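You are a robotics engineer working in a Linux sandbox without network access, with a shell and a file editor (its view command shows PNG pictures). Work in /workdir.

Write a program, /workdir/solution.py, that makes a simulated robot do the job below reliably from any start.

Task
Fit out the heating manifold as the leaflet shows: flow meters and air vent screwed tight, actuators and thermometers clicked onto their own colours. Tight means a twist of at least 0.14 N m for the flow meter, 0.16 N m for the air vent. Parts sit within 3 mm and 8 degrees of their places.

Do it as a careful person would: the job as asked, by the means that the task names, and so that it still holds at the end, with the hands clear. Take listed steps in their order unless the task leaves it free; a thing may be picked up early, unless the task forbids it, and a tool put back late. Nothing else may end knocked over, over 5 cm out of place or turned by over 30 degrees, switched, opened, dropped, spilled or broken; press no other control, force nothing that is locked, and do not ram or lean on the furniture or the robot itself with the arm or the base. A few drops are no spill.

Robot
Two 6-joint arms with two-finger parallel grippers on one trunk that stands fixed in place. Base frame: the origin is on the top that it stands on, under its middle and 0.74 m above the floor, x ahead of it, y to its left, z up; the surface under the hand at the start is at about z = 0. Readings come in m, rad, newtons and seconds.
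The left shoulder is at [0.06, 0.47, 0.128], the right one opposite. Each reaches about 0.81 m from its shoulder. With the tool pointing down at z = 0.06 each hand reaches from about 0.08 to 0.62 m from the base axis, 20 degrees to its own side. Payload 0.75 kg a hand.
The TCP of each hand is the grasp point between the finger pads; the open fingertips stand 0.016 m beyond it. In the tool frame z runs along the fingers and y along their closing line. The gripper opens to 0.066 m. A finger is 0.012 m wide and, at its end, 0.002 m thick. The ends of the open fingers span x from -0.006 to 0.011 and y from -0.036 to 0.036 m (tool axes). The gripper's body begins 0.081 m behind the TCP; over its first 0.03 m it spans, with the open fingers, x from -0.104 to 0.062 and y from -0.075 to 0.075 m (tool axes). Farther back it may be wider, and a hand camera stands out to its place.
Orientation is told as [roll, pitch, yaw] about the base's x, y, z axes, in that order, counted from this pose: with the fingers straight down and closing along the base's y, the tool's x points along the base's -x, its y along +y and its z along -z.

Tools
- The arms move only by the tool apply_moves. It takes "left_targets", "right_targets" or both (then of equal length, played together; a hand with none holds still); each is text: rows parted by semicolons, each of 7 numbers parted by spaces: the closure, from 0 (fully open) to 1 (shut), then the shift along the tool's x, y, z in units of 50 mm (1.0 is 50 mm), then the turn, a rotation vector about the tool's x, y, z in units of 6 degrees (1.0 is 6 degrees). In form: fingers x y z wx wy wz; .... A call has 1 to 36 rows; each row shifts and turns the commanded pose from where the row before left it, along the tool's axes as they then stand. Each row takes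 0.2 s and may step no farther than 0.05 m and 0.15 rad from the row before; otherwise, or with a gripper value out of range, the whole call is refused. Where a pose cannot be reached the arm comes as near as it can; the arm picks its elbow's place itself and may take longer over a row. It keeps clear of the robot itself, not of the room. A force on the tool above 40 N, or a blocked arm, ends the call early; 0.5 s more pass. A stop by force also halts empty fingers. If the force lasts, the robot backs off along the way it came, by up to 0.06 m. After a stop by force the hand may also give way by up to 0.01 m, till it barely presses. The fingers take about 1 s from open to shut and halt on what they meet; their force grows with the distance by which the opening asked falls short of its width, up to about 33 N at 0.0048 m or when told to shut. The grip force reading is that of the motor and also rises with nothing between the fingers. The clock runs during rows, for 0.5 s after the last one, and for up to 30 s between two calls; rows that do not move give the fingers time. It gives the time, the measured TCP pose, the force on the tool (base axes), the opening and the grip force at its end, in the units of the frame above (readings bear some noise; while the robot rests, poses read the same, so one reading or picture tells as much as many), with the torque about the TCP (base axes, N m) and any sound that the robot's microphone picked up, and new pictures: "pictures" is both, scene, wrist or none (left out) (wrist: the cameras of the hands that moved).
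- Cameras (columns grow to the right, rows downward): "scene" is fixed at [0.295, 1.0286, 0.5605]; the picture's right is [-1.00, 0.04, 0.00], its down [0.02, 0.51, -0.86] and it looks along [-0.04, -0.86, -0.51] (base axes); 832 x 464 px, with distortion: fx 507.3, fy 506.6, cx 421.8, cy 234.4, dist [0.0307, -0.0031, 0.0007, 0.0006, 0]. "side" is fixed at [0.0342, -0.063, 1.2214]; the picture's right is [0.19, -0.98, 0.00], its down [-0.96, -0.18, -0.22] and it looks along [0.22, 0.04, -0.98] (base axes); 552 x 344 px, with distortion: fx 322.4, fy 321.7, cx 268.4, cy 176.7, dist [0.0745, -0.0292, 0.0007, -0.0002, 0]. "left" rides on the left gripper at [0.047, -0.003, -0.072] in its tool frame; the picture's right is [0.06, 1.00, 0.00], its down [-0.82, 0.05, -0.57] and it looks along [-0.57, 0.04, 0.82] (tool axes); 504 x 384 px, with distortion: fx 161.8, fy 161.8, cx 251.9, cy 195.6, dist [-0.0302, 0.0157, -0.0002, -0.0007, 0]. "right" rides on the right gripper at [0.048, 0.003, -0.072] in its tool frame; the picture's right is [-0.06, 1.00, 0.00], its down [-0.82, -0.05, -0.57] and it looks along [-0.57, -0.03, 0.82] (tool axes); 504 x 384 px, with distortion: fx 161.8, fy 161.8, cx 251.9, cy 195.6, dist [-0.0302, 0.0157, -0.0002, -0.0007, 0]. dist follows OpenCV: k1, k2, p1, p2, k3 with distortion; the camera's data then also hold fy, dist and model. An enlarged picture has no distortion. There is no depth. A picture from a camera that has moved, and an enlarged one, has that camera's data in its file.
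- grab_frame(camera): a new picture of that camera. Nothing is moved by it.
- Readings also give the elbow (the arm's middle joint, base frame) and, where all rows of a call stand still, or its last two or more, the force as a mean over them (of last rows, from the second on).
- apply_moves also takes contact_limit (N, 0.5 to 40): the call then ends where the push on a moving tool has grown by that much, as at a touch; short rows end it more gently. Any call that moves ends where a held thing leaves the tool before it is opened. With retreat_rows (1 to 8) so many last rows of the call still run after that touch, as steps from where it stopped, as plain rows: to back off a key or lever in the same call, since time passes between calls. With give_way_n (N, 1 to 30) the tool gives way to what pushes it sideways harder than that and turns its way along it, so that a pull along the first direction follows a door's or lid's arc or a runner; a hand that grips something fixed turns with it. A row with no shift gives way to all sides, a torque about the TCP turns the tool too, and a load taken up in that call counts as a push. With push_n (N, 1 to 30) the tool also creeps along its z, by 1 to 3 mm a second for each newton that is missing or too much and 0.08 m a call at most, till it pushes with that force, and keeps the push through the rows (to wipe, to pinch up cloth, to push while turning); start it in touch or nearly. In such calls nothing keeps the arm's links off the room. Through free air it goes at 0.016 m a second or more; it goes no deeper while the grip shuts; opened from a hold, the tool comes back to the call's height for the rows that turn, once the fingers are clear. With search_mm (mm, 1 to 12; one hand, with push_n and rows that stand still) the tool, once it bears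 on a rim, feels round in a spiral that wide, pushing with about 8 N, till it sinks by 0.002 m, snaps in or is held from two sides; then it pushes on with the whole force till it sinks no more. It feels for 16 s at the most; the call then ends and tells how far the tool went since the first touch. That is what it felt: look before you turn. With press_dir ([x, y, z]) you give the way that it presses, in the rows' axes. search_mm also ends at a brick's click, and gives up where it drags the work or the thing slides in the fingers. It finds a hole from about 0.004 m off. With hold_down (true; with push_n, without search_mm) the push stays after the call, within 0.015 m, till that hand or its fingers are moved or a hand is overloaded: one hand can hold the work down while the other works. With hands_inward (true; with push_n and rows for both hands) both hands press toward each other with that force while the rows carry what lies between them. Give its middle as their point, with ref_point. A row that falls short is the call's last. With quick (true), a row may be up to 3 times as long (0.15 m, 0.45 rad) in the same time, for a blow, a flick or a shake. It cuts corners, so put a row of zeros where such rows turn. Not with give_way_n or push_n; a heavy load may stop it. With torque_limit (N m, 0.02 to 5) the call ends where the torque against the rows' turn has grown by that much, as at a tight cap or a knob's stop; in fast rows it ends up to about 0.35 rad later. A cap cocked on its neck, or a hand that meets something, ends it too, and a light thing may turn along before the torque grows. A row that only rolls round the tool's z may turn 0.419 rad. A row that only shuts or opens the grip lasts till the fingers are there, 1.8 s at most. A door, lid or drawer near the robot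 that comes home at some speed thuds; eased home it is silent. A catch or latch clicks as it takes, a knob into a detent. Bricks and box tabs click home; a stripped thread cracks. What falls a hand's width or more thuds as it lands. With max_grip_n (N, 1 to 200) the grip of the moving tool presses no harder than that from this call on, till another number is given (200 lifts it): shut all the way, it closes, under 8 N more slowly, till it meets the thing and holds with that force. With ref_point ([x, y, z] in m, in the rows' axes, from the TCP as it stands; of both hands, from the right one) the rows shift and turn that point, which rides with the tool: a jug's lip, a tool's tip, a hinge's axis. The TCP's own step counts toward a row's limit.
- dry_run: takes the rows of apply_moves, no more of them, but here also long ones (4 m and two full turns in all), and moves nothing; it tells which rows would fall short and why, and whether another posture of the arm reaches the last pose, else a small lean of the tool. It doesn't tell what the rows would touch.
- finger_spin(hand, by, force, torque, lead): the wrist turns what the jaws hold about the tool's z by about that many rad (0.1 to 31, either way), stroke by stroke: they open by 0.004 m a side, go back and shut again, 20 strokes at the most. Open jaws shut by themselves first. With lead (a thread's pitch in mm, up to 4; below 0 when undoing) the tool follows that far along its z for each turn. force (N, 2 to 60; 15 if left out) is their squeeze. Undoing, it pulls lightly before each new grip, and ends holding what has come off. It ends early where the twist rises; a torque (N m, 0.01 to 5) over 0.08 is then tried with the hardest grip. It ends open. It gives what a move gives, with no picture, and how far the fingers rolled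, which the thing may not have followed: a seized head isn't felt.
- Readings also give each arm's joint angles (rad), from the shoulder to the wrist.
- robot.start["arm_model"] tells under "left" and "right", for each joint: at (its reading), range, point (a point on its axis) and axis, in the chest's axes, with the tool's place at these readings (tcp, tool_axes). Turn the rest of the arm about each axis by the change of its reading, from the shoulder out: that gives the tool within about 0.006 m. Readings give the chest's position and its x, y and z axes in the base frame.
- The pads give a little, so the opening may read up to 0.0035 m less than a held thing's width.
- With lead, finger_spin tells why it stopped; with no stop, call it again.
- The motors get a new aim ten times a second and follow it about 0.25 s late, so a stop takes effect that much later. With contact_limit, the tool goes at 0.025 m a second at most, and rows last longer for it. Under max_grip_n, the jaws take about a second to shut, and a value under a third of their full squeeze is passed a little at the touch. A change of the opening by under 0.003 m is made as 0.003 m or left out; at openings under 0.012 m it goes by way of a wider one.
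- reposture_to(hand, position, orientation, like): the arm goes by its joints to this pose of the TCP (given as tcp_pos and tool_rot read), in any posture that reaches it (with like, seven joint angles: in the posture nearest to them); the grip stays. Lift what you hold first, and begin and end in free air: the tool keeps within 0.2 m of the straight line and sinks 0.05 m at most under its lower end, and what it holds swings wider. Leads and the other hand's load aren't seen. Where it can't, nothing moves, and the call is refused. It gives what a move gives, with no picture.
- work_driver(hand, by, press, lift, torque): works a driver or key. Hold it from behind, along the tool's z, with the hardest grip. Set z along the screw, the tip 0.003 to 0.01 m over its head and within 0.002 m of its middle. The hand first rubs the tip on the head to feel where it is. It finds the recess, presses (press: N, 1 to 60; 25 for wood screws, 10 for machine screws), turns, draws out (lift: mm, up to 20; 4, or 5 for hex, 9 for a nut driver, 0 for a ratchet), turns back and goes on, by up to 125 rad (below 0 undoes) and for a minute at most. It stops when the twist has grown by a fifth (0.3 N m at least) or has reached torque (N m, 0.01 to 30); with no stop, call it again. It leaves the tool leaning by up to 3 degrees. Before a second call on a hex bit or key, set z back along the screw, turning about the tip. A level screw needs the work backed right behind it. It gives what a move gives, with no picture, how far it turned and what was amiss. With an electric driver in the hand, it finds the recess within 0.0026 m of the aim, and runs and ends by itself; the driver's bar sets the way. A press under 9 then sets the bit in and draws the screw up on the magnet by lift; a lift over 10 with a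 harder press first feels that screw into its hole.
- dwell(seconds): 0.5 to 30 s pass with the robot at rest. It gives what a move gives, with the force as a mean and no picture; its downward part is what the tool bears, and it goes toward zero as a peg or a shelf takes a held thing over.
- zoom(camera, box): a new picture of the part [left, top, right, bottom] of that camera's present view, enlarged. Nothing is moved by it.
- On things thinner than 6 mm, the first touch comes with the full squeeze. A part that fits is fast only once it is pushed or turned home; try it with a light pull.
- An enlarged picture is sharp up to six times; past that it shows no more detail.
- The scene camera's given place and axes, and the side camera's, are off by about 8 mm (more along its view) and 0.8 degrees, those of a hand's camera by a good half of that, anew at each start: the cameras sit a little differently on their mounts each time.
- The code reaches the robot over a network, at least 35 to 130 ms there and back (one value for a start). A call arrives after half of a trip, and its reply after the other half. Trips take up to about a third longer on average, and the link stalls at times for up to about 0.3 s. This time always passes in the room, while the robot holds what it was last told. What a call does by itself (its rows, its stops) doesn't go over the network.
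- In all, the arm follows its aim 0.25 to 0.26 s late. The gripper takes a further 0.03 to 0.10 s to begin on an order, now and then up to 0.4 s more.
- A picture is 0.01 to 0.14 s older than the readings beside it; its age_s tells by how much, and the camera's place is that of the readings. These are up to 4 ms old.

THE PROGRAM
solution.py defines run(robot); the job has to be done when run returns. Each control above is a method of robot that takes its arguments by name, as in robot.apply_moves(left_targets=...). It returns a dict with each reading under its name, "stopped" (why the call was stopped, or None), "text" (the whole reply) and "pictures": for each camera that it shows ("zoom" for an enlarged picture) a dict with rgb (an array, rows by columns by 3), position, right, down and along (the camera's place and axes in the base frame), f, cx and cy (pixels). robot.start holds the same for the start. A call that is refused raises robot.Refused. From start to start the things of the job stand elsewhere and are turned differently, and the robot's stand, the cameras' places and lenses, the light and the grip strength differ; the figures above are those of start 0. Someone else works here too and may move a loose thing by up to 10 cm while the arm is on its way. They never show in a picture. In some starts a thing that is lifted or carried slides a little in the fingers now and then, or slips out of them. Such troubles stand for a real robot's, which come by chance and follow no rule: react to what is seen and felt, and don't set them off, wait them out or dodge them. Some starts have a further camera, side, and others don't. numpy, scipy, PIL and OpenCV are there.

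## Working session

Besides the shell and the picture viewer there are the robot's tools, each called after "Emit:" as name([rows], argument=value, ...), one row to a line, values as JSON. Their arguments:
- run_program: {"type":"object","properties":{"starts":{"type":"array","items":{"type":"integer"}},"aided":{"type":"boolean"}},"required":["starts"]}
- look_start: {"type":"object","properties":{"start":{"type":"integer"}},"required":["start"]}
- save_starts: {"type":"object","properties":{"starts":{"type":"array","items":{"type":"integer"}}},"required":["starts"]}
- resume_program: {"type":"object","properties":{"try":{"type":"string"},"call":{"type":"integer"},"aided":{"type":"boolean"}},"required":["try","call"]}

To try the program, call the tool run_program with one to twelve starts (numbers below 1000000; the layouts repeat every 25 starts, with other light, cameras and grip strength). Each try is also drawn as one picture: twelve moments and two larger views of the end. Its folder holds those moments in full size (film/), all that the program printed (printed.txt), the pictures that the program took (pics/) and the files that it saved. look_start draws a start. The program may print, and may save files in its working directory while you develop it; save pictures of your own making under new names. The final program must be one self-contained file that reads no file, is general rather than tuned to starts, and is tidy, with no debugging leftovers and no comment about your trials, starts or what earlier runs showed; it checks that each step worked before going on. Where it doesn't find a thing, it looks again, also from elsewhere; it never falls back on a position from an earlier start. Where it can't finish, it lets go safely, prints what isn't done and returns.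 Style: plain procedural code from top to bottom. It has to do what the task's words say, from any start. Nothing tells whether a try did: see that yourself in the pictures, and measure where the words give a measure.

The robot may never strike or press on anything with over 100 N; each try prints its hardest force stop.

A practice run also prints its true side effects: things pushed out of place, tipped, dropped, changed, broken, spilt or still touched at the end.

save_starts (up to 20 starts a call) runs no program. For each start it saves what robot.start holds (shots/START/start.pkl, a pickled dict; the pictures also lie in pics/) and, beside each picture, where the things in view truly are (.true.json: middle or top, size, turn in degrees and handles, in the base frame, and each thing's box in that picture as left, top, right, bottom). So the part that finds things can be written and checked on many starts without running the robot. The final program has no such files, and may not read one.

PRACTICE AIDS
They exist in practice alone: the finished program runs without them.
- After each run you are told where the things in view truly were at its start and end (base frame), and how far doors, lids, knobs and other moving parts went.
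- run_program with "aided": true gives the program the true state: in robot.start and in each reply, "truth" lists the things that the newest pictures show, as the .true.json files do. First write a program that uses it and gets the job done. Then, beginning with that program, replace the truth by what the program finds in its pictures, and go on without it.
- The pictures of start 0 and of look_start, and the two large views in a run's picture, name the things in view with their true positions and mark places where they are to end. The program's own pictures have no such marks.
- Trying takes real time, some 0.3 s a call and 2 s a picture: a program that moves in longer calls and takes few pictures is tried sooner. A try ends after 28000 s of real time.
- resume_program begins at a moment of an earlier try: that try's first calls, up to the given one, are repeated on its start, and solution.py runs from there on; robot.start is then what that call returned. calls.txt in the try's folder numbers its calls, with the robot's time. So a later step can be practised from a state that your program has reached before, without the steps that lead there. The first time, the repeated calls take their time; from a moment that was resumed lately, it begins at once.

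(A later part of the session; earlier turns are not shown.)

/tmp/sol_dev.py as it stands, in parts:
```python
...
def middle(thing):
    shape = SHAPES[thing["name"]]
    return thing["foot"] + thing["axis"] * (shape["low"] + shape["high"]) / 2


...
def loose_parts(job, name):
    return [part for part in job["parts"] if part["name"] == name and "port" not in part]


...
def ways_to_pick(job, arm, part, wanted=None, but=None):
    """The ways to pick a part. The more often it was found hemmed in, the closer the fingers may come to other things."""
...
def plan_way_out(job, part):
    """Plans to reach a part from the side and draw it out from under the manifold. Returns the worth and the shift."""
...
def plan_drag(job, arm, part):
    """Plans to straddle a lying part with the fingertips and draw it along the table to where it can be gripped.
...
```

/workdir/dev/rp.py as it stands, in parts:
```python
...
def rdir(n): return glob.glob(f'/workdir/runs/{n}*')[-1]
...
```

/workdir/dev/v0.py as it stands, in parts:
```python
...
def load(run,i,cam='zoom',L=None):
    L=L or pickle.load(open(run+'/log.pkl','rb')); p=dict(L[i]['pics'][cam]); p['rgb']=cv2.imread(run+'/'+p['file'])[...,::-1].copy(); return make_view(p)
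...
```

```bash
cd /workdir && cat src/h_handle.py src/a_head.py
```

```text
# ---------------------------------------------------------------- picking and laying down

def settle(arm, held, goal, aside, above, tries):
    """Brings the foot of what the tool holds to the goal, correcting for what the joints' friction leaves.

    It tries again while the foot is farther aside or above than this, or too low.
    """
    p, R = pose_for(held, goal, tool_pose(arm)[1])
    for _ in range(tries):
        reply = slide(arm, p, R, rest=1, pace=.5)
        miss = miss_of(arm, held, goal)
        note("  settle", miss * 1000)  #dbg
        if reply["stopped"] or (miss[2] > .003 and reply[arm["side"] + "_contact_force"][2] > 25):
            arm["shunned"].append(arm["q"])
            raise Trouble("the hand has met something")
        if norm(miss[:2]) < aside and -max(.001, above / 2) < miss[2] < above:
            return
    if tries > 1 and norm(miss) > .008:
        arm["shunned"].append(joints_for(arm, p, R))
        raise Trouble("the hand does not get to its place")


def miss_of(arm, held, goal):
    return moved(held, *tool_pose(arm))["foot"] - goal["foot"]


def push_in(arm, held, goal, depth, stride, forces, limit=36):
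    """Pushes what the tool holds down toward the goal till it is this near or clicks.

    The next of the forces, each a push and a sideways shake, is only used while it sticks, and only
    if the force reading is going to stay under the limit.
    """
    R, slack, level = tool_pose(arm)[1], arm["aim"] - arm["q"], 0
    slack[1] = JOINT_PLAY[1]
    slack = np.clip(slack, -JOINT_PLAY, JOINT_PLAY)
    miss = miss_of(arm, held, goal)
    while miss[2] > depth and level < len(forces):
        q = joints_for(arm, *pose_for(held, raised(goal, max(miss[2] - stride, 0)), R)) + slack
        if np.isnan(q).any():
            raise Trouble("the place is out of reach")
        force, shake = forces[level]
        angles = np.arange(6) * 2.6 + level
        sideways = np.column_stack([np.cos(angles), np.sin(angles), 0 * angles])[:6 * (shake > 0)] * shake
        reply = press(arm, q, held["foot"], np.vstack([sideways, np.zeros(3)]) - UP * force)
        before, miss = miss, miss_of(arm, held, goal)
        note("  push", force, shake, st(arm, goal, held))  #dbg
        level += before[2] - miss[2] < .0015
        coming = reply[arm["side"] + "_contact_force"][2] + forces[min(level, len(forces) - 1)][0] - force
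        if reply["stopped"] or clicked(reply) or coming > limit:
            break
    return miss


def come_close(job, arm, part, grasp, q):
    """Looks at the part once more from just above, and lowers the open fingers toward it."""
    planned, (p, R) = dict(part), tool_pose(arm, q)
    take_turn(job, arm)
    arm["closure"] = closure_for(grasp["width"] + SPARE_GAP)
    job["scene"] = middle(part)
    travel(job, arm, joints_for(arm, p + way_out(part) + UP * PICK_RISE, R))
    failures = part.get("failures", 0)
    part.update(trust=0, failures=failures + 1)
    if "port" in part:
        inspect(job, arm, part)
    else:
        note_parts(job, look(arm, middle(part), .075), middle(part), .12, part)
        if part["trust"] < .8 - .1 * failures:
            arm["shunned"].append(q)
            raise Trouble("the part is not seen where it was")
    poses = np.array([q, joints_for(arm, *pose_for(grasp, part, R))])
    before, now = clearance(arm, poses, hand_balls(grasp["width"] + SPARE_GAP), obstacles(job, [part]))
    if (part["name"] != planned["name"] or norm(middle(part) - middle(planned)) > .008
            or angle_between(part["axis"], planned["axis"]) > .12 or not now > min(before, .004) - .003):
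        part["failures"] = failures + .3
        arm["shunned"] += [q] * (failures > 0)
        raise Trouble("the part does not lie as it was thought to")
    settle(arm, grasp, moved(part, way_out(part) + UP * (.004 if way_out(part).any() else .022), np.eye(3)), .002, .01, 1)


def drag(job, arm, part, grasp, q, shift):
    """Draws a lying part along the table under the fingertips, and looks where it has come to lie."""
    come_close(job, arm, part, grasp, q)
    settle(arm, grasp, raised(part, .005), .0015, .003, 3)
    push_in(arm, grasp, raised(part, -.004), .0005, .002, [(2, 0)])
    p, R = tool_pose(arm)
    follow(arm, line_to(arm, p + shift - UP * .003, R, joints_for(arm, p - UP * .003, R)), pace=.2)
    note("  dragged", (tool_pose(arm)[0] - p) * 1000, shift * 1000, arm["reply"][arm["side"] + "_contact_force"])  #dbg
    part.update({"foot": part["foot"] + (tool_pose(arm)[0] - p) * [1, 1, 0], "failures": 0, "hemmed in": 0})
    ease(arm)
    slide(arm, tool_pose(arm)[0] + UP * PICK_RISE, R, pace=.4)
    note_parts(job, look(arm, middle(part), .075), middle(part), .12, part)


def grip(job, arm, part, grasp, q):
    """Brings the open fingers round the part and shuts them."""
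    settle(arm, grasp, part, .0015, .002, 3)
    set_fingers(arm, 0)
    held = seen_from(part, *tool_pose(arm))
    note("  gripped", arm["gap"] * 1000, arm["reply"][arm["side"] + "_gripper_force"], held["foot"] * 1000, held["axis"], grasp["foot"] * 1000)  #dbg
    arm["held"] = dict(solid(part["name"], held["foot"] * [1, 0, 1], unit(held["axis"] * [1, 0, 1])), width=grasp["width"])
    forget(job, part)
    if not has_grip(arm):
        arm["shunned"].append(q)
        arm["held"] = None
        raise Trouble("the fingers do not find the part")


def pick(job, arm, part, grasp, q):
    """Grips the part and lifts it. Fingers that went in from the side come out that way, whatever happens."""
    come_close(job, arm, part, grasp, q)
    outside = tool_pose(arm)
    try:
        grip(job, arm, part, grasp, q)
    finally:
        if way_out(part).any():
            slide(arm, *outside, pace=.25)
    p, R = tool_pose(arm, q)
    slide(arm, p + way_out(part) + UP * PICK_RISE, R, pace=.5, rest=1)
    check_grip(arm)


def has_grip(arm):
    return -.0036 < arm["gap"] - arm["held"]["width"] < .004


def check_grip(arm):
    if not has_grip(arm):
        raise Trouble("the part is not in the fingers as it should be")


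def measure_held(arm, view):
    """Finds how the part lies in the fingers, searching wider if it has slid or swung."""
    p, R = tool_pose(arm)
    pad, expected = p + R @ [.002, 0, .006], moved(arm["held"], p, R)
    best = dict(things=[expected], merit=-1, roughly=0)
    for slips, swings in [([0], [0]), ([-.006, .006], [0]), (np.arange(-3, 4) * .004, np.arange(-4, 5) * .2),
                          ([-.006, -.003, .003, .006], [-.1, 0, .1])]:
        held = best["things"][0] if len(swings) == 3 else expected
        for slip, swing in zip(*grid(slips, swings)):
            spin = turn(R[:, 1] * swing)
            found = dict(things=[moved(held, pad - spin @ (pad - held["axis"] * slip), spin)])
            for reach in (.002, .0007):
                found = fit(view, found["things"], pad, [.003, .001, .003, .03, .1, .03], reach, axes=R, rounds=5)
            now = found["things"][0]
            change = .3 * angle_between(now["axis"], expected["axis"]) + 5 * norm(middle(now) - middle(expected))
            best = max(best, dict(found, merit=found["quality"] - change), key=lambda found: found["merit"])
        if best["merit"] > .62:
            break
    held = seen_from(best["things"][0], p, R)
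    note("  held", best["quality"], best["roughly"], best.get("points"), (held["foot"] - arm["held"]["foot"]) * 1000, np.degrees(np.cross(arm["held"]["axis"], held["axis"])))  #dbg
    if best["roughly"] > .5:
        arm["held"] = held
    return best["roughly"] > .5


def hover(job, arm, place, q, rise):
    """Carries the part to just over a place and measures it there. Returns the picture of both.

    If the part has shifted in the fingers, the hand's way of holding it there is chosen anew.
    """
    for _ in range(3):
        goal = joints_for(arm, *pose_for(arm["held"], raised(place, rise), tool_pose(arm, q)[1]))
        travel(job, arm, goal)
        check_grip(arm)
        before = arm["held"]
        view = look(arm, np.vstack([hull_of(moved(before, *tool_pose(arm))), hull_of(raised(place, rise / 4))]), .012)
        if not measure_held(arm, view):
            raise Trouble("the part is not seen in the fingers")
        if norm(arm["held"]["foot"] - before["foot"]) < .004 and angle_between(arm["held"]["axis"], before["axis"]) < .1:
            return view
        scores, joints = ways_to_hold(arm, place, rise, bodies_round(job, place), [as_grasp(arm["held"])])
        if scores[0] < 0:
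            break
        q = joints[0]
    raise Trouble("the part has shifted too far in the fingers")


def let_go(job, arm, part, rise):
    """Opens the fingers, notes the part as left there, and lifts the hand off it."""
    ease(arm)
    p, R = tool_pose(arm)
    set_fingers(arm, arm["held"]["width"] + SPARE_GAP)
    arm["held"] = None
    job["parts"] += [part] if part else []
    slide(arm, p + UP * rise, R, pace=.4, rest=0)


def lay_down(job, arm, place, q):
    """Sets the held part on the table."""
    hover(job, arm, place, q, .035)
    settle(arm, arm["held"], raised(place, .005), .002, .004, 2)
    push_in(arm, arm["held"], raised(place, -.003), .0005, .002, [(2, 0)])
    let_go(job, arm, dict(place, detail=0), PICK_RISE)


def put_back(job, arm):
    """Sets the held part on a free spot of the table as it happens to be held, and lets go of it."""
    held = moved(arm["held"], *tool_pose(arm))
    for lean in np.radians([*RESTS[kind_of(held)], 0, 45]):
        for place in staging_places(job, held, arm, arm, lean):
            scores, joints = ways_to_hold(arm, place, .04, obstacles(job), [as_grasp(arm["held"])])
            if scores[0] > 0:
                travel(job, arm, joints_for(arm, *pose_for(arm["held"], raised(place, .04), tool_pose(arm, joints[0])[1])))
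                push_in(arm, arm["held"], raised(place, -.02), .0005, .005, [(2, 0)])
                job["scene"] = middle(place)
                return let_go(job, arm, None, PICK_RISE)
    raise Trouble("no place to put the part back")


"""Fits out the heating manifold as its leaflet shows.

Each arm first calibrates itself on the manifold's ports with its hand camera. The loose parts are found by their
colours and measured by fitting their outlines. Every part is then picked, measured in the fingers, set on its
place, screwed tight or clicked home, and checked. Lengths are in metres unless a table says millimetres.
"""
import cv2
import numpy as np
from scipy.ndimage import grey_dilation
from scipy.optimize import least_squares, linear_sum_assignment
from scipy.spatial.transform import Rotation

# ---------------------------------------------------------------- the robot

SHOULDERS = {"left": np.array([.06, .47, .128]), "right": np.array([.06, -.47, .128])}
UPPER_ARM, UPPER_BEND, FOREARM, HAND_LENGTH = .30585, .19595, .3, .1997
JOINT_LOW = np.array([-2.3, -1.7, .15, -2.4, .25, -2.95])
JOINT_HIGH = np.array([2.3, 1.2, 2.95, 2.4, 2.14, 2.95])
JOINT_PLAY = np.array([2.5, 12.5, 5.5, 1.5, 2, 1]) / 1000
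JOINT_STIFFNESS = np.array([75, 350, 270, 55, 100, 40])
LEFT_SIGNS = np.array([-1, 1, 1, -1, 1, -1])
PARKED = np.array([0, -.5, 1.65, 0, 1.9, 0])
FULL_GAP = .066
FINGERTIP, HAND_CAMERA = np.array([0, 0, .0155]), np.array([.047, 0, -.072])
# Expected errors: joint readings (6), camera place and turn on the hand (3 + 3), arm base place and turn (3 + 3).
ERROR_SPREAD = np.array([30, 15, 15, 60, 40, 70, 5, 5, 7, 8, 8, 8, 2, 2, 2, 7, 7, 1]) / 1000
# Cross-sections of a finger in tool axes, mm: z, x from, x to, inner and outer y counted from the opening.
FINGER = np.array([[15.5, -2.5, 8, 0, 1.5], [0, -9.5, 10.5, 1.5, 9], [-35, -25.5, 18, 5, 24], [-52, -33, 27, 7, 26.5],
                   [-72, -26, 21, 8, 26]]) / 1000
# Balls round the gripper's body and its two camera stalks in tool axes, mm: x, y, z, radius.
HAND_BALLS = np.array([[x, y, -95, 22] for x in (-14, 8) for y in (-56, -28, 0, 28, 56)]
                      + [[50, 0, -83, 16], [30, 0, -100, 17], [-50, 0, -115, 20], [0, 0, -140, 42], [0, 0, -190, 42]]
                      + [[-85, y, z, 21] for y in (-12, 12) for z in (-102, -120)]) / 1000

# ---------------------------------------------------------------- the things

ACTUATOR_COLOURS = ("blue", "green", "yellow", "orange")
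PORT_LEVEL = .092


def actuator_profile(colour):
    return [(15.8, 0, "white"), (19.55, 0, "white"), (19.55, 36.9, colour), (19.55, 45, "white"),
            (19.55, 47.8, "white"), (15.4, 51.9, "white"), (11.6, 51.9, colour), (11.6, 54.7, colour), (0, 54.7, ""),
            (0, 33, "grey"), (15.8, 33, "grey")]


def thermometer_profile(colour):
    return [(0, 0, "steel"), (3.3, 0, "steel"), (4.25, 1.45, "steel"), (4.25, 14.1, colour), (17.5, 14.1, colour),
            (18.35, 14.95, colour), (18.35, 27.1, colour), (16.7, 28.3, colour), (15.5, 28.3, "white"), (0, 28.3, "")]


def boss_profile(inner, outer, colour):
    return [(inner, -16, ""), (outer, -16, colour), (outer, 0, colour), (inner, 0, "brass")]


# Every thing is a solid of revolution, mm: radius, height, and the look of the face that starts at this corner.
PROFILES = {
    "flow meter": [(0, 0, "brass"), (5.7, 0, "brass"), (6.95, 1.85, "brass"), (6.95, 9.05, "black"), (7.25, 9.25, "black"),
                   (7.25, 10.9, "black"), (6.9, 11.1, "brass"), (6.9, 13, "brass"), (11.5, 13, "brass"),
                   (12.7, 14.2, "brass"), (12.7, 25.9, "brass"), (11.5, 27.05, "brass"), (7, 27.05, "glass"),
                   (7, 66, "glass"), (4.9, 69.2, "glass"), (0, 69.2, "")],
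    "collar": [(8, 0, "red"), (13.3, 0, "red"), (14.1, .8, "red"), (14.1, 12.35, "red"), (13.3, 13.15, "red"),
               (8, 13.15, "red"), (7.6, 12.75, "red"), (7.6, .4, "red")],
    "air vent": [(0, 0, "brass"), (3.7, 0, "brass"), (4.9, 1.85, "brass"), (4.9, 13, "brass"), (8.95, 13, "brass"),
                 (8.95, 17, "brass"), (14.95, 21.05, "brass"), (14.95, 54, "brass"), (16, 54, "brass"),
                 (16, 59.65, "brass"), (4.8, 59.65, "black"), (4.8, 67.4, "black"), (4.1, 68.1, "black"), (0, 68.1, "")],
    "valve insert": [(0, 0, "brass"), (5.85, 0, "brass"), (7, 1.8, "brass"), (7, 3.85, "black"), (7.25, 4.05, "black"),
                     (7.25, 5.75, "black"), (7, 5.95, "brass"), (7, 8.85, "black"), (7.25, 9.05, "black"),
                     (7.25, 10.7, "black"), (7, 10.9, "brass"), (7, 13.35, "steel"), (9.55, 13.35, "steel"),
                     (9.55, 25.3, "steel"), (8.9, 26.05, "steel top"), (1.9, 26.05, "steel"), (1.9, 31.9, "steel"),
                     (0, 31.9, "")],
    **{f"{colour} actuator": actuator_profile(colour) for colour in ACTUATOR_COLOURS},
    **{f"{colour} thermometer": thermometer_profile(colour) for colour in ("red", "blue")},
    "meter port": boss_profile(7.3, 13, "brass"),
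    "vent port": boss_profile(5.3, 11, "brass"),
    **{f"{colour} port": boss_profile(4.9, 11, colour) for colour in ("red", "blue")},
    "seat": [(7.3, -16, ""), (17, -16, "ring"), (17, -13.3, "ring"), (14, -13.3, "brass"), (14, 0, "brass"),
             (7.3, 0, "brass")],
}
PROFILES["collared meter"] = (PROFILES["flow meter"][:12] + [(r, z + 27.1, "red") for r, z, _ in PROFILES["collar"][1:6]]
                              + [(7, 40.25, "glass")] + PROFILES["flow meter"][13:])
# Thin dark lines round a part, mm: radius, height.
LINES = {**{name: [(6.9, height) for height in (43.4, 49.4, 55.4, 61.4)] for name in ("flow meter", "collared meter")},
         **{f"{colour} actuator": [(19.6, 32.7)] for colour in ACTUATOR_COLOURS}}
# The tops of the ports from the manifold's middle, mm.
PORTS = ([(name, x, y) for name, x in (("meter port", 55), ("seat", -55)) for y in (82.5, 27.5, -27.5, -82.5)]
         + [("vent port", 55, -140.5), ("red port", 55, 137.5), ("blue port", -55, 137.5)])
# The two wooden racks beside the manifold, mm: where to look for them from its middle, their half sizes, their holes.
RACKS = [((0, 330), (60, 109), [(-28, y) for y in (81, 27, -27, -81)] + [(32, y) for y in (66, 0, -66)]),
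         ((-40, -335), (21, 109), [(0, y) for y in (81, 27, -27, -81)])]
RACK_HEIGHT = .021
# How the axis of a loose part may lean from upright, degrees: as it commonly rests, and if it is balanced or propped up.
RESTS = {"meter": (98, 70), "collar": (0, 90), "vent": (88,), "insert": (0, 78, 90), "actuator": (90, 0, 180, 144),
         "thermometer": (0, 45, 90, 25, 180)}
SLANTS = {kind: range(0, 91 if kind == "collar" else 181, 12) for kind in RESTS}
# Where the fingers may hold a part, mm: width, height, and how good that is.
HOLDS = {"meter": [(25, 20.6, 0), (14, 40, -.5), (14, 50, -.7)], "collar": [(28, 7, 0), (28, 9.5, -.2)],
         "vent": [(30, 32, 0), (30, 42, 0)], "insert": [(19, 20, 0), (19, 23, -.2)],
         "actuator": [(39, 22, 0), (39, 34, 0)], "thermometer": [(36.6, 21, 0), (36.6, 24, -.2)]}
# For each kind of part: the level of its foot over the port's top when it is home; how far above home it is clear of its
# place, meets it, and has surely entered; and the fingertips' height on it and their opening when they work it from above.
MOUNTS = {"meter": dict(level=-.0125, clear=.0125, meets=.0125, entered=.009, touch=.0165, gap=.033),
          "collar": dict(level=.0146, clear=.0422, meets=.0422, entered=.037, touch=.0131, gap=.019),
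          "vent": dict(level=-.0125, clear=.0125, meets=.0125, entered=.009, touch=.032, gap=.041),
          "insert": dict(level=-.0133, clear=.0133, meets=.0133, entered=.0108, touch=.026, gap=.01),
          "actuator": dict(level=-.0116, clear=.03, meets=.0116, entered=.0075, touch=.0547, gap=.008),
          "thermometer": dict(level=-.0131, clear=.0131, meets=.0131, entered=.0095, touch=.0283, gap=.008)}
THREAD_PITCH = .0015
TIGHT = {"meter": .14, "vent": .16}
SCREWED, CLICKED, PLUGS = ("meter", "vent"), ("actuator", "thermometer"), ("meter", "vent", "insert", "thermometer")
# The leaflet's steps: which part goes on which port. The actuators' seats are read from the coloured rings.
STEPS = ([("flow meter", port) for port in range(4)] + [("collar", port) for port in range(4)] + [("air vent", 8)]
         + [("valve insert", port) for port in range(4, 8)] + [("actuator", port) for port in range(4, 8)]
         + [("red thermometer", 9), ("blue thermometer", 10)])
KIT = [name for name, _ in STEPS if name != "actuator"] + [f"{colour} actuator" for colour in ACTUATOR_COLOURS]
NAMES = list(dict.fromkeys(KIT))
# Colours relative to the table's wood: log red/green, log green/blue, log green, and the spread of each.
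TONES = {
    "wood": [(0, 0, 0, .03, .04, .1), (.07, .08, -.27, .04, .05, .15), (.14, .15, -.7, .06, .08, .3),
             (-.05, -.08, .16, .03, .04, .08)],
    "brass": [(.15, .58, -.46, .12, .2, .35), (-.04, .25, .1, .08, .17, .22)],
    "white": [(-.16, -.28, .3, .045, .06, .17), (-.1, -.2, 0, .05, .06, .22)],
    "grey": [(-.14, -.26, .05, .045, .06, .3), (-.09, -.18, -.4, .05, .06, .35)],
    "glass": [(-.1, -.17, -.1, .055, .07, .22), (0, -.11, -.41, .1, .08, .22)],
    "black": [(.25, .3, -1.45, .15, .22, .4), (0, 0, -1.3, .1, .17, .45)],
    "red": [(1, 0, -1.6, .27, .2, .5), (.72, -.16, -.8, .22, .11, .3), (.4, -.2, -.4, .15, .08, .25)],
    "blue": [(-.55, -.72, -.56, .14, .1, .35), (-.28, -.5, -.4, .12, .1, .4)],
    "green": [(-.67, .2, -.28, .17, .13, .35), (-.4, 0, -.15, .14, .11, .3)],
    "yellow": [(.02, .66, -.15, .07, .22, .25), (-.08, .4, .2, .05, .22, .15)],
    "orange": [(.4, .46, -.48, .09, .16, .25), (.22, .2, -.13, .09, .2, .2)],
}
```

```bash
cd /workdir && cat rx; cat dev/x9.py; ls runs/043_start84/*.pkl | tail -50 | tr '\n' ' '; grep -n "drag\|=====" runs/043_start84/printed.txt | head -50
```

```text
#!/bin/sh
# runs a script inside the replay namespace
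PYTHONPATH=/workdir/dev:$PYTHONPATH exec python3 -c "
import sys
exec(open('/workdir/dev/rp.py').read())
sys.argv=sys.argv[1:]
exec(compile(open(sys.argv[0]).read(),sys.argv[0],'exec'))" "$@"
def run(robot):
    job = load_job(robot, JOB); job.setdefault('vain searches', 0); job.setdefault('troublesome', None)
    todo = [s for s in steps_of(job) if not is_done(job, *s)][:COUNT]
    try:
        recover(job, *todo[0])
        for name, port in todo: do_step(job, name, port)
    except Trouble as t: print(t)
    finish(job)
runs/043_start84/job_276.pkl runs/043_start84/job_280.pkl runs/043_start84/job_283.pkl runs/043_start84/job_286.pkl runs/043_start84/job_296.pkl runs/043_start84/job_298.pkl runs/043_start84/job_301.pkl runs/043_start84/job_311.pkl runs/043_start84/job_315.pkl runs/043_start84/job_318.pkl runs/043_start84/job_331.pkl runs/043_start84/job_335.pkl runs/043_start84/job_338.pkl runs/043_start84/job_350.pkl runs/043_start84/job_352.pkl runs/043_start84/job_355.pkl runs/043_start84/job_368.pkl runs/043_start84/job_375.pkl runs/043_start84/job_377.pkl runs/043_start84/job_380.pkl runs/043_start84/job_391.pkl runs/043_start84/job_409.pkl runs/043_start84/job_440.pkl runs/043_start84/job_466.pkl runs/043_start84/job_485.pkl runs/043_start84/job_508.pkl runs/043_start84/job_536.pkl runs/043_start84/job_538.pkl runs/043_start84/job_539.pkl runs/043_start84/job_561.pkl runs/043_start84/job_595.pkl runs/043_start84/job_620.pkl runs/043_start84/job_636.pkl runs/043_start84/job_666.pkl runs/043_start84/job_669.pkl runs/043_start84/job_670.pkl runs/043_start84/job_677.pkl runs/043_start84/job_678.pkl runs/043_start84/job_703.pkl runs/043_start84/job_717.pkl runs/043_start84/job_744.pkl runs/043_start84/job_772.pkl runs/043_start84/job_796.pkl runs/043_start84/job_834.pkl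 runs/043_start84/job_858.pkl runs/043_start84/job_884.pkl runs/043_start84/job_886.pkl runs/043_start84/job_887.pkl runs/043_start84/job_90.pkl runs/043_start84/views.pkl 
```

```bash
cd /workdir && cat lg; ./lg 043_start84 270 392 170 | grep -v "settle\|push" | head -90; cat dev/rp.py
```

```text
#!/bin/sh
# lg RUN [from call] [to call] [width]
d=$(ls -d /workdir/runs/$1* | tail -1)
awk -v a=${2:-0} -v b=${3:-99999} '{ if (match($0,/^\[[0-9]+\]/)) n=substr($0,2,RLENGTH-2)+0; if (n>=a && n<=b) print }' $d/out.txt | grep -v -E "${X:-saved|settle}" | sed -E 's/ sd \[.*//; s/; the commanded pose.*//; s/  +/ /g; s/\[ /[/g' | cut -c1-${4:-150}
[270] again valve insert 0.841 [0.74 45. 0.43 0. 0.64] [2.26 -1.28 0.1 ]
[270] again flow meter 1.099 [0.71 272. 0.69 0. 0.69] [0.75 1.17 2.21]
[270] again collar -1.000 [0. 0. 0. 0. 0.] [0. 0. 0.]
[275] gripped 23.700 30.100 [-16.58 1.25 13.08] [1. 0. -0.01] [-18.6 0. 11. ]
[276] > apply_moves {} stopped in row 6 (left hand): the held thing left the tool
[276] ===== flow meter 3 t 530.100 the part is not in the fingers as it should be
[280] again collar 1.069 [0.97 12. 0.83 0. 0.77] [-1.54 1.96 0.15]
[280] again valve insert 0.960 [0.65 50. 0.74 0. 0.77] [-1.09 1.07 -0.01]
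[280] again collar 1.195 [0.91 22. 0.91 0. 0.75] [0.8 2.15 -0.08]
[280] again blue thermometer 1.051 [0.86 30. 0.67 0.71 0.71] [-0.34 1.76 -0.05]
[280] again collar -1.000 [0. 0. 0. 0. 0.] [0. 0. 0.]
[280] found flow meter 1.109 [0.7 99. 0.8 0. 0.66] [425.73 -2.35 10.91] [-0.03 0.99 -0.16]
[280] ===== flow meter 3 t 538.500 
[280] plan flow meter [-9. -9.] mount [2. 2.] pick [-1. -1.]
[283] again valve insert 1.020 [0.75 41. 0.72 0. 0.78] [0.61 -0.64 0.34]
[283] again flow meter 1.132 [0.69 174. 0.8 0. 0.52] [0.93 -0.57 0.06]
[283] ===== flow meter 3 t 548.000 no grasp brings it to its place
[286] again valve insert 0.588 [0.53 22. 0.54 0. 0.69] [0.56 0.15 -0.06]
[286] again flow meter 1.176 [0.74 298. 0.78 0. 0.56] [-0.55 -0.61 2.13]
[286] ===== flow meter 3 t 557.100 
[286] plan flow meter [-9. -9.] mount [2. 2.] pick [-1. -1.]
[286] drag -1 []
[286] drag 2.902 [array([0.05, -0.11, 0. ])]
[288] again valve insert 0.990 [0.65 79. 0.72 0. 0.6 ] [0.16 0.78 1.06]
[288] again collar -1.000 [0. 0. 0. 0. 0.] [0. 0. 0.]
[288] again flow meter 1.091 [0.69 244. 0.72 0. 0.42] [0.15 -0.01 0.87]
[293] > apply_moves {} stopped in row 5 (right hand): the held thing left the tool
[293] dragged [6.16 -16.68 -5.58] [45.92 -110.87 0. ] [0.2, 0.6, 2.1]
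[296] again valve insert 0.949 [0.66 154. 0.56 0. 0. ] [-0.73 -0.48 0.68]
[296] again collar -1.020 [0. 0. 0.43 0. -0.93] [0. 0. 0.]
[296] again blue thermometer -1.000 [0. 0. 0. 0. 0.54] [0. 0. 0.]
[296] again collar -1.000 [0. 0. 0. 0. 0.] [0. 0. 0.]
[296] again collar -1.000 [0. 0. 0. 0. 0.] [0. 0. 0.]
[296] slanted 0.986 0.986 [-0.03 0.99 -0.13]
[296] again flow meter 0.986 [0.6 144. 0.74 0. 0.52] [-14.44 19.66 -1.07]
[296] ===== flow meter 3 t 579.800 
[296] plan flow meter [-9. -9.] mount [2. 2.] pick [-1. -1.]
[298] again collar -1.000 [0. 0. 0. 0. 0.] [0. 0. 0.]
[298] again valve insert 1.038 [0.77 104. 0.57 0. 0.65] [0.57 0.94 -0.82]
[298] again collar 1.269 [0.97 27. 0.88 0. 0.77] [1.28 2.08 0.36]
[298] again blue thermometer 0.032 [0.32 25. -0.07 0.14 0.5 ] [1.91 1.16 0.44]
[298] again red thermometer -1.000 [0. 0. 0. 0. 0.] [0. 0. 0.]
[298] again collar -1.000 [0. 0. 0. 0. 0.] [0. 0. 0.]
[298] again air vent 0.801 [0.68 54. 0.42 0. 0.54] [-0.09 6.37 0.43]
[298] again collar 1.215 [0.92 27. 0.87 0. 0.73] [2.61 4.38 0.93]
[298] slanted 0.896 0.896 [-0.03 0.99 -0.12]
[298] again flow meter 0.893 [0.62 146. 0.55 0. 0.54] [0.57 -0.1 -0. ]
[298] ===== flow meter 3 t 585.200 no grasp brings it to its place
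[301] again valve insert 1.081 [0.74 66. 0.76 0. 0.77] [0.59 -0.65 0.39]
[301] again flow meter 1.093 [0.72 289. 0.67 0. 0.71] [0.38 -0.43 1.16]
[301] ===== flow meter 3 t 594.400 
[301] plan flow meter [-9. -9.] mount [2. 2.] pick [-1. -1.]
[301] drag -1 []
[301] drag 2.107 [array([0.02, -0.02, 0. ])]
[303] again valve insert 0.555 [0.5 24. 0.51 0. 0.65] [-0.4 -0.23 0.09]
[303] again collar -1.000 [0. 0. 0. 0. 0.] [0. 0. 0.]
[303] again flow meter 1.063 [0.67 237. 0.71 0. 0.58] [-0.38 -0.47 -0.07]
[308] dragged [20.66 -21.46 -3.21] [21.21 -21.21 0. ] [-14.2, -10.4, 1.5]
[311] again valve insert 0.914 [0.67 155. 0.49 0. 0.4 ] [-0.94 0.29 -0.31]
[311] again collar -0.817 [0. 0. 0.61 0. -0.6 ] [0. 0. 0.]
[311] again blue thermometer -1.000 [0. 0. 0. 0. 0.] [0. 0. 0.]
[311] again collar -1.000 [0. 0. 0. 0. 0.] [0. 0. 0.]
[311] again collar -1.000 [0. 0. 0. 0. 0.] [0. 0. 0.]
[311] slanted 0.987 0.979 [0.01 0.99 -0.13]
[311] again flow meter 0.979 [0.58 162. 0.74 0. 0.12] [-16.78 25.15 -0.97]
[311] ===== flow meter 3 t 617.400 
[311] plan flow meter [-9. -9.] mount [2. 2.] pick [-1. -1.]
[315] again valve insert 1.108 [0.75 81. 0.75 0. 0.73] [-0.35 0.03 0.1 ]
[315] again valve insert 0.824 [0.73 20. 0.64 0. 0.65] [-0.83 -0.26 0.09]
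[315] again flow meter 1.137 [0.77 177. 0.68 0. 0.59] [-0.1 0.82 -0.99]
[315] ===== flow meter 3 t 630.600 no grasp brings it to its place
[318] again valve insert 0.658 [0.6 20. 0.57 0. 0.75] [0.32 -0.06 0.04]
[318] again flow meter 1.133 [0.74 278. 0.71 0. 0.74] [0.61 0.49 1.6 ]
[318] ===== flow meter 3 t 635.100 
[318] plan flow meter [-9. -9.] mount [2. 2.] pick [-1. -1.]
[318] drag -1 []
[318] drag 2.151 [array([0.02, -0.02, 0. ])]
[322] again valve insert 0.674 [0.62 28. 0.47 0. 0.55] [0.32 -0.2 0.06]
[322] again collar -1.257 [0. 0. 0. 0. -0.86] [0. 0. 0.]
[322] again blue thermometer -1.000 [0. 0. 0. 0. 0.] [0. 0. 0.]
[322] again collar -1.000 [0. 0. 0. 0. 0.] [0. 0. 0.]
[322] again collar -1.000 [0. 0. 0. 0. 0.] [0. 0. 0.]
[322] again flow meter 1.084 [0.68 251. 0.73 0. 0.36] [-0.09 -1.51 0.05]
[328] dragged [20.95 -21.45 0.82] [18.26 -23.8 0. ] [-11.8, -7.8, 0.7]
[331] again valve insert 0.966 [0.69 156. 0.54 0. 0.45] [-0.25 0.5 -0.3 ]
[331] again collar 1.093 [0.97 16. 0.86 0. -0.21] [-0.71 1.29 0.34]
[331] again blue thermometer -1.000 [0. 0. 0. 0. 0.] [0. 0. 0.]
[331] again collar -1.000 [0. 0. 0. 0. 0.] [0. 0. 0.]
[331] again flow meter 1.034 [0.62 178. 0.76 0. 0.06] [-17.81 24.58 -0.91]
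[331] ===== flow meter 3 t 664.300 
import sys, glob, pickle; sys.path[:0]=['/workdir/dev']
from mont import mont
_t=''.join(open(f).read() for f in sorted(glob.glob('/workdir/src/*.py')))
if 'def run(' not in _t: _t+='\ndef run(robot): pass\n'
open('/tmp/sol_dev.py','w').write(_t+open('/workdir/dev/spy.py').read())
exec(compile(open('/tmp/sol_dev.py').read(),'/tmp/sol_dev.py','exec'))
_D['dir']='/tmp/rp'; _os.makedirs('/tmp/rp',exist_ok=True); D=_D
def stream(path):
    f=open(path,'rb')
    while True:
        try: yield pickle.load(f)
        except EOFError: return
def rdir(n): return glob.glob(f'/workdir/runs/{n}*')[-1]
def dec(p): return dict(p,rgb=cv2.imdecode(p['rgb'],1)) if p['rgb'].ndim<3 else p
def load(run):
    run=rdir(run); calls=list(stream(run+'/calls.pkl')); views={v['n']:v for v in stream(run+'/views.pkl')}
    class R0: start=calls[0][2]
    def view(n,errors=None):
        v=views[n]; arm=make_arm(R0,v['side']) if 'pictures' in R0.start and v['side'] in R0.start['pictures'] else dict(pickle.load(open(glob.glob(run+'/job_*.pkl')[0],'rb'))['arms'][v['side']=='right'])
        arm.update(q=v['q'],gap=v['gap'],errors=v['errors'] if errors is None else errors[v['side']],held=v['held'])
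        class R1:
            def zoom(**k): return dict(pictures=dict(zoom=dec(calls[n][2]['pictures']['zoom'])))
        arm['robot']=R1; D['n']=n; return arm,look(arm,np.zeros(3),.1)
    return calls,views,view
class Replay:
    """feeds logged replies to the program, whatever it asks"""
    def __init__(s,run): s.calls=list(stream(rdir(run)+'/calls.pkl')); s.start=s.calls[0][2]; s.Refused=ValueError; D['n']=0
    def __getattr__(s,name):
        def call(**k):
            D['n']+=1; nm,kk,r=s.calls[D['n']]; assert nm==name,(D['n'],nm,name)
            return dict(r,pictures={c:dec(p) for c,p in r['pictures'].items()})
        return call
def keep_view(arm,view): view['n']=D['n']
def dbg(pattern,cols=3,w=600,run=None):
    fs=sorted(sum([glob.glob((rdir(run) if run else '/tmp/rp')+'/dbg/'+p) for p in pattern.split()],[])); mont(fs,cols,w=w,labels=[f.split('/')[-1][:-4] for f in fs])
import time, os
def dataset(r):
    calls,views,view=load(r); job=pickle.load(open(rdir(r)+'/job_cal2.pkl','rb')); err={a['side']:a['errors'] for a in job['arms']}
    ns=[int(l.split()[-1]) for l in open(rdir(r)+'/out.txt') if 'survey' in l]
    job['furniture']=[]
    return job,calls,lambda n: view(n,err),ns,views
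def ortho(view,o,u,v,w,h,res=.001):
    a,b=np.meshgrid(np.arange(w)*res,np.arange(h)*res); P=np.array(o)+a[...,None]*np.array(u)+b[...,None]*np.array(v)
    px=np.float32(project(view,P)); return cv2.remap(view['rgb'][...,::-1].copy(),px[...,0],px[...,1],cv2.INTER_CUBIC)
SETS=['011_start6']+['012_start%d'%k for k in (1,2,3,5,7)]
```

```bash
cd /workdir && cat > /tmp/t1.py <<'E'
job=pickle.load(open(rdir('043_start84')+'/job_286.pkl','rb'))
job.setdefault('vain searches',0); job.setdefault('troublesome',None)
parts=loose_parts(job,'flow meter')
for part in parts:
    print(middle(part)*1000, part['axis'])
    for h in range(5):
        part['hemmed in']=h
        t=time.time()
        print(h,[ways_to_pick(job,a,part)[0].max() for a in job['arms']], plan_way_out(job,part) if h>1 else '', [plan_drag(job,a,part)[0] for a in job['arms']] if h>1 else '', time.time()-t)
E
./rx /tmp/t1.py; ./lg 043_start84 330 410 170 | grep -v "settle\|push\|again" | head -60
```

```text
[426.12  -3.53  13.1 ] [-0.02  0.99 -0.13]
0 [np.float64(-1.0), np.float64(-1.0)]   0.47750282287597656
1 [np.float64(-1.0), np.float64(-1.0)]   0.4376819133758545
2 [np.float64(-1.0), np.float64(-1.0)] (np.float64(-0.87), array([0.08, 0.08, 0.  ])) [-1, np.float64(2.506461683287239)] 21.17902159690857
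3 [np.float64(-1.0), np.float64(-1.0)] (np.float64(-0.87), array([0.08, 0.08, 0.  ])) [-1, np.float64(2.693690289511055)] 21.228267669677734
4 [np.float64(-1.0), np.float64(-1.0)] (np.float64(-0.87), array([0.08, 0.08, 0.  ])) [-1, np.float64(2.7200177343707126)] 21.017256498336792
[331] ===== flow meter 3 t 664.300 
[331] plan flow meter [-9. -9.] mount [2. 2.] pick [-1. -1.]
[335] ===== flow meter 3 t 674.900 no grasp brings it to its place
[338] ===== flow meter 3 t 681.200 
[338] plan flow meter [-9. -9.] mount [2. 2.] pick [-1. -1.]
[338] drag 2.174 [array([0.02, 0.02, 0. ])]
[347] > apply_moves {} stopped in row 4 (left hand): the held thing left the tool
[347] dragged [6.61 6.25 -2.92] [21.21 21.21 0. ] [6.2, -4.4, 1.2]
[350] ===== flow meter 3 t 703.000 
[350] plan flow meter [-9. -9.] mount [2. 2.] pick [-1. -1.]
[352] ===== flow meter 3 t 708.000 no grasp brings it to its place
[355] ===== flow meter 3 t 715.900 
[355] plan flow meter [-9. -9.] mount [2. 2.] pick [-1. -1.]
[355] drag -1 []
[355] drag 2.195 [array([0.02, -0.05, 0. ])]
[365] dragged [22.38 -48.84 -3.79] [21.05 -50.81 0. ] [11.8, 9.6, -3.3]
[368] slanted 0.434 -1 [-0.27 0.68 -0.68]
[368] ===== flow meter 3 t 745.000 
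[368] ===== flow meter 3 t 745.000 no flow meter is found
[373] found flow meter 1.032 [0.63 102. 0.8 0. 0.48] [431.5 10.2 10.62] [0.02 1. -0.09]
[375] ===== flow meter 3 t 762.900 
[375] plan flow meter [-9. -9.] mount [2. 2.] pick [-1. -1.]
[377] ===== flow meter 3 t 770.300 no grasp brings it to its place
[380] ===== flow meter 3 t 776.600 
[380] plan flow meter [-9. -9.] mount [2. 2.] pick [-1. -1.]
[380] drag 2.768 [array([0.02, 0.02, 0. ])]
[388] dragged [21.53 20.84 -2.42] [21.21 21.21 0. ] [-17.4, 11.9, 0.1]
[391] slanted 1.149 0.869 [0.11 0.99 -0.06]
[391] ===== flow meter 3 t 798.600 
[391] plan flow meter [0.87 -9. ] mount [2. 2.] pick [1.02 -1. ]
[391] -> 0.871 left [430.68 11.05 14.55] direct 0.014 [36.64 0. 31. ] -60.000 [0. 0. 1.] [384.92 -74.91 80.61]
[398] gripped 12.600 29.800 [33.84 0.6 33.58] [-0.86 -0. -0.51] [36.64 0. 31. ]
[402] held 0.785 0.802 272 [0.1 0.13 0.17] [-0.07 0.15 0.12]
[402] home 0.780 393 0.782 [0.65 0.75 0.21 0.19 -0.64 2.34]
[404] above 0.1,0.2,16.1 t0.1 Fz2
[409] ===== flow meter 3 t 831.900 
```

```bash
cd /workdir && cat src/b_geom.py
```

```text
# ---------------------------------------------------------------- geometry

UP = np.array([0., 0, 1])
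TOOL_DOWN = np.diag([-1., 1, -1])


class Trouble(Exception):
    """A step did not work out."""


def norm(v):
    return np.linalg.norm(v, axis=-1)


def unit(v):
    return v / np.maximum(norm(v), 1e-12)[..., None]


def turn(vector):
    """Rotation matrices of rotation vectors."""
    vector = np.asarray(vector, float)
    return Rotation.from_rotvec(vector.reshape(-1, 3)).as_matrix().reshape(vector.shape[:-1] + (3, 3))


def turn_of(R):
    """Rotation vectors of rotation matrices."""
    return Rotation.from_matrix(R.reshape(-1, 3, 3)).as_rotvec().reshape(R.shape[:-1])


def about(axis, angle):
    """Rotation matrices about the x, y or z axis (0, 1, 2)."""
    i, j = (axis + 1) % 3, (axis + 2) % 3
    R = np.zeros(np.shape(angle) + (3, 3))
    R[..., axis, axis] = 1
    R[..., i, i] = R[..., j, j] = np.cos(angle)
    R[..., j, i] = np.sin(angle)
    R[..., i, j] = -R[..., j, i]
    return R


def back(R):
    return np.swapaxes(R, -1, -2)


def apply(R, v):
    return (R @ np.asarray(v)[..., None])[..., 0]


def heading_of(v):
    return np.arctan2(v[..., 1], v[..., 0])


def frame_of(axis):
    """Axes whose z is the given one and whose y is level."""
    heading = heading_of(axis)
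    y = np.array([-np.sin(heading), np.cos(heading), 0])
    return np.column_stack([np.cross(y, axis), y, axis])


def angle_between(a, b):
    return np.arccos(np.clip((unit(a) * unit(b)).sum(-1), -1, 1))


def grid(*values):
    """All combinations of the values, one flat array for each."""
    return [a.ravel() for a in np.meshgrid(*values, indexing="ij")]


def make_shape(name):
    """What seeing and planning need to know of a profile."""
    corners = np.array([corner[:2] for corner in PROFILES[name]], float) / 1000
    looks = [corner[2] for corner in PROFILES[name]]
    steps = np.roll(corners, -1, 0) - corners
    normals = unit(np.column_stack([steps[:, 1], -steps[:, 0]]))
    low, high = corners[:, 1].min(), corners[:, 1].max()
    opaque = np.zeros((int((high - low) * 4000) + 9, 100), np.uint8)
    cv2.fillPoly(opaque, [np.round((corners - [0, low]) * 4000 + [0, 4]).astype(np.int32)], 1)
    opaque = cv2.erode(opaque, np.ones((5, 5), np.uint8))
    if "glass" in looks:
        opaque[int((corners[looks.index("glass"), 1] - low) * 4000) + 4:] = 0
    skin = []
    for corner, step, normal, look in zip(corners, steps, normals, looks):
        rings = round(norm(step) / .0025 + .3) if look else 0
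        for r, z in corner + np.outer((np.arange(rings) + .5) / max(rings, 1), step):
            count = max(4, round(2 * np.pi * r / .0025))
            for a in (np.arange(count) + z * 618 % 1) * 2 * np.pi / count:
                skin.append(([r * np.cos(a), r * np.sin(a), z], [normal[0] * np.cos(a), normal[0] * np.sin(a), normal[1]],
                             2 * np.pi * r / count * norm(step) / rings, look))
    hull = corners[cv2.convexHull(np.float32(corners * 1000), returnPoints=False)[:, 0]]
    drums = []
    for (r, z), (dr, dz) in zip(corners, steps):
        radius = max(r, r + dr)
        if dz > 0 and drums and abs(drums[-1][0] - radius) < .0025:
            drums[-1] = (max(drums[-1][0], radius), drums[-1][1], z + dz)
        elif dz > 0:
            drums.append((radius, z, z + dz))
    return dict(corners=corners, looks=looks, steps=steps, normals=normals, low=low, high=high, radius=corners[:, 0].max(),
                opaque=opaque > 0, lines=np.reshape(LINES.get(name, []), (-1, 2)) / 1000, drums=drums,
                skin=[np.array(column) for column in zip(*skin)],
                hull=np.array([[r * np.cos(a), r * np.sin(a), z] for r, z in hull for a in np.arange(12) * np.pi / 6]))


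SHAPES = {name: make_shape(name) for name in PROFILES}


def solid(name, foot, axis=UP):
    """A thing of this name whose profile starts at foot and runs along axis."""
    return dict(name=name, foot=np.array(foot, float), axis=np.array(axis, float))


def middle(thing):
    shape = SHAPES[thing["name"]]
    return thing["foot"] + thing["axis"] * (shape["low"] + shape["high"]) / 2


def moved(thing, p, R):
    """The thing as it lies in the outer axes, where its own axes lie at p, R."""
    return dict(thing, foot=p + R @ thing["foot"], axis=R @ thing["axis"])


def raised(thing, height):
    return dict(thing, foot=thing["foot"] + UP * height)


def seen_from(thing, p, R):
    """The thing as it lies in the axes p, R."""
    return moved(thing, -R.T @ p, R.T)


def kind_of(thing):
    return thing["name"].split()[-1]


def resting(name, lean, heading, spot):
    """The part on the table with its middle over the spot."""
    shape, axis = SHAPES[name], about(2, heading) @ about(1, lean) @ UP
    height = (shape["corners"] @ [np.sin(lean), -np.cos(lean)]).max()
    return solid(name, [*(spot[:2] - axis[:2] * shape["high"] / 2), height], axis)


def hull_of(thing):
    return thing["foot"] + SHAPES[thing["name"]]["hull"] @ frame_of(thing["axis"]).T


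def ports_at(p, R):
    return [moved(solid(name, [x / 1000, y / 1000, 0]), p, R) for name, x, y in PORTS]


# ---------------------------------------------------------------- the arm's model

def forward(q):
    """Elbow, wrist and TCP from the shoulder, and the tool's axes, at these joint angles."""
    waist = about(2, q[..., 0])
    forearm = waist @ about(1, q[..., 1] + q[..., 2])
    R = forearm @ about(2, q[..., 3]) @ about(1, q[..., 4]) @ about(2, q[..., 5])
    elbow = (waist @ about(1, q[..., 1] + UPPER_BEND))[..., 2] * UPPER_ARM
    wrist = elbow + forearm[..., 2] * FOREARM
    return elbow, wrist, wrist + R[..., 2] * HAND_LENGTH, R


def inverse(p, R):
    """The joint angles for a TCP given from the shoulder; NaN where it is out of reach."""
    wrist = p - R[..., 2] * HAND_LENGTH
    waist = heading_of(wrist)
    cosine = (norm(wrist) ** 2 - UPPER_ARM ** 2 - FOREARM ** 2) / (2 * UPPER_ARM * FOREARM)
    bend = np.arccos(np.where(abs(cosine) < 1, cosine, np.nan))
    lean = np.arctan2(norm(wrist[..., :2]), wrist[..., 2])
    upper = lean - np.arctan2(FOREARM * np.sin(bend), UPPER_ARM + FOREARM * np.cos(bend))
    M = back(about(2, waist) @ about(1, upper + bend)) @ R
    return np.stack([waist, upper - UPPER_BEND, bend + UPPER_BEND, np.arctan2(M[..., 1, 2], M[..., 0, 2]),
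                     np.arccos(np.clip(M[..., 2, 2], -1, 1)), np.arctan2(M[..., 2, 1], -M[..., 2, 0])], -1)


def tool_pose(arm, q=None, errors=None):
    """Where the tool truly is when the joints read q."""
    errors = arm["errors"] if errors is None else errors
    p, R = forward((arm["q"] if q is None else q) + errors[:6])[2:]
    base = turn(errors[15:])
    return SHOULDERS[arm["side"]] + errors[12:15] + p @ base.T, base @ R


def camera_pose(arm, q=None, errors=None):
    errors = arm["errors"] if errors is None else errors
    p, R = tool_pose(arm, q, errors)
    return p + apply(R, arm["mount"][0] + errors[6:9]), R @ turn(errors[9:12]) @ arm["mount"][1]


def joints_for(arm, p, R):
    """The joint readings at which the tool truly is at p, R."""
    errors = arm["errors"]
    base = turn(errors[15:])
    return inverse((p - SHOULDERS[arm["side"]] - errors[12:15]) @ base, base.T @ R) - errors[:6]


def joint_margin(q):
    """How far the joints are from their limits; below zero where they are out of range."""
    margins = np.minimum(q - JOINT_LOW, JOINT_HIGH - q)
    return np.nan_to_num(np.minimum(margins.min(-1), q[..., 2] - UPPER_BEND - .25), nan=-1)


# ---------------------------------------------------------------- keeping clear

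def box(centre, half, R=np.eye(3)):
    return dict(centre=np.array(centre, float), half=np.array(half, float), R=R)


def drum(foot, axis, radius, low, high):
    return dict(centre=foot + axis * (low + high) / 2, half=np.array([radius, (high - low) / 2]), R=frame_of(axis))


def drums_of(things):
    return [drum(thing["foot"], thing["axis"], *size) for thing in things for size in SHAPES[thing["name"]]["drums"]]


def distance_to(body, points):
    local = abs((points - body["centre"]) @ body["R"])
    if len(body["half"]) == 2:
        local = np.stack([np.hypot(local[..., 0], local[..., 1]), local[..., 2]], -1)
    local -= body["half"]
    return norm(np.maximum(local, 0)) + np.minimum(local.max(-1), 0)


def finger_points(gap, heights):
    """Points round both fingers at these heights along the tool: finger, point, xyz."""
    points = []
    for z in heights:
        x0, x1, y0, y1 = (np.interp(-z, -FINGER[:, 0], FINGER[:, k]) for k in range(1, 5))
        points += [[x, gap / 2 + y, z] for x in np.linspace(x0, x1, 3 if z > -.01 else 4) for y in (y0, y1)]
    return np.array([points, np.multiply(points, [1, -1, 1])])


def hand_balls(gap, held=None):
    """Balls (x, y, z, radius) in tool axes that stand for the hand and what it holds."""
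    points = finger_points(gap, [.0155, .008, 0, -.011, -.023, -.036, -.052]).reshape(-1, 3)
    if held:
        points = np.vstack([points, hull_of(held)[::2]])
    return np.vstack([np.column_stack([points, np.zeros(len(points))]), HAND_BALLS])


def clearance(arm, q, balls, bodies, enough=.03):
    """For each row of joint readings, how far arm and hand stay from the table and the bodies."""
    p, R = tool_pose(arm, q)
    elbow, wrist = (SHOULDERS[arm["side"]] + point for point in forward(q)[:2])
    forearm = elbow[:, None] + (wrist - elbow)[:, None] * np.linspace(0, .85, 6)[:, None]
    points = np.concatenate([p[:, None] + balls[:, :3] @ back(R), forearm], 1)
    radii = np.append(balls[:, 3], np.full(6, .04))
    least = np.minimum((points[..., 2] - radii).min(1) + .004, enough)
    for body in bodies:
        near = distance_to(body, p - R[..., 2] * .06) < .13 + enough
        near |= distance_to(body, forearm).min(1) < .1
        if near.any():
            least[near] = np.minimum(least[near], (distance_to(body, points[near]) - radii).min(1) + body.get("slack", 0))
    return least


def leaflet_body(foot, heading, half_width):
    """The board that leans back from this foot, with the stand behind it."""
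    R = about(2, heading) @ about(1, .58)
    return box(foot + R @ [.1, 0, .155], [.1, half_width, .155], R)


def fixed_bodies(job):
    """The robot's own stand, the leaflet, and the manifold's rails, outlets, feet, posts and ports."""
    bodies = [drum(np.zeros(3), UP, .056, 0, .09), drum(np.zeros(3), UP, .035, 0, .2), job["leaflet"]]
    for shoulder in SHOULDERS.values():
        foot = shoulder * [1, 1, 0]
        bodies += [drum(foot, UP, .11, 0, .022), drum(foot, UP, .065, 0, .17), box(foot + [-.13, 0, .03], [.08, .06, .035])]
    if job["manifold"]:
        p, R = job["manifold"]
        for x in (-.055, .055):
            bodies.append(box(p + R @ [x, 0, -.0325], [.019, .18, .0165], R))
            bodies += [drum(p + R @ [x, y, 0], UP, .012, -.071, -.049) for y in (-.0825, -.0275, .0275, .0825)]
        for y in (-.11, .11):
            bodies.append(box(p + R @ [0, y, -.089], [.095, .01, .004], R))
            bodies += [box(p + R @ [x, y, -.07], [.016, .008, .022], R) for x in (-.055, .055)]
        bodies += drums_of(ports_at(p, R))
    return bodies


def obstacles(job, but=()):
    """All that the arm has to keep clear of. Until the table is surveyed, anything may lie on it."""
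    parts = [part for part in job["parts"] if not any(part is other for other in but)]
    guards = [drum(shoulder * [1, 1, 0], UP, *size) for shoulder in SHOULDERS.values()
              for size in ((.102, 0, .07), (.109, .07, .16))]
    unknown = [] if job["surveyed"] else [box([.3, 0, 0], [.5, .9, .095])]
    return fixed_bodies(job) + list(job["racks"].values()) + guards + drums_of(parts) + unknown
```

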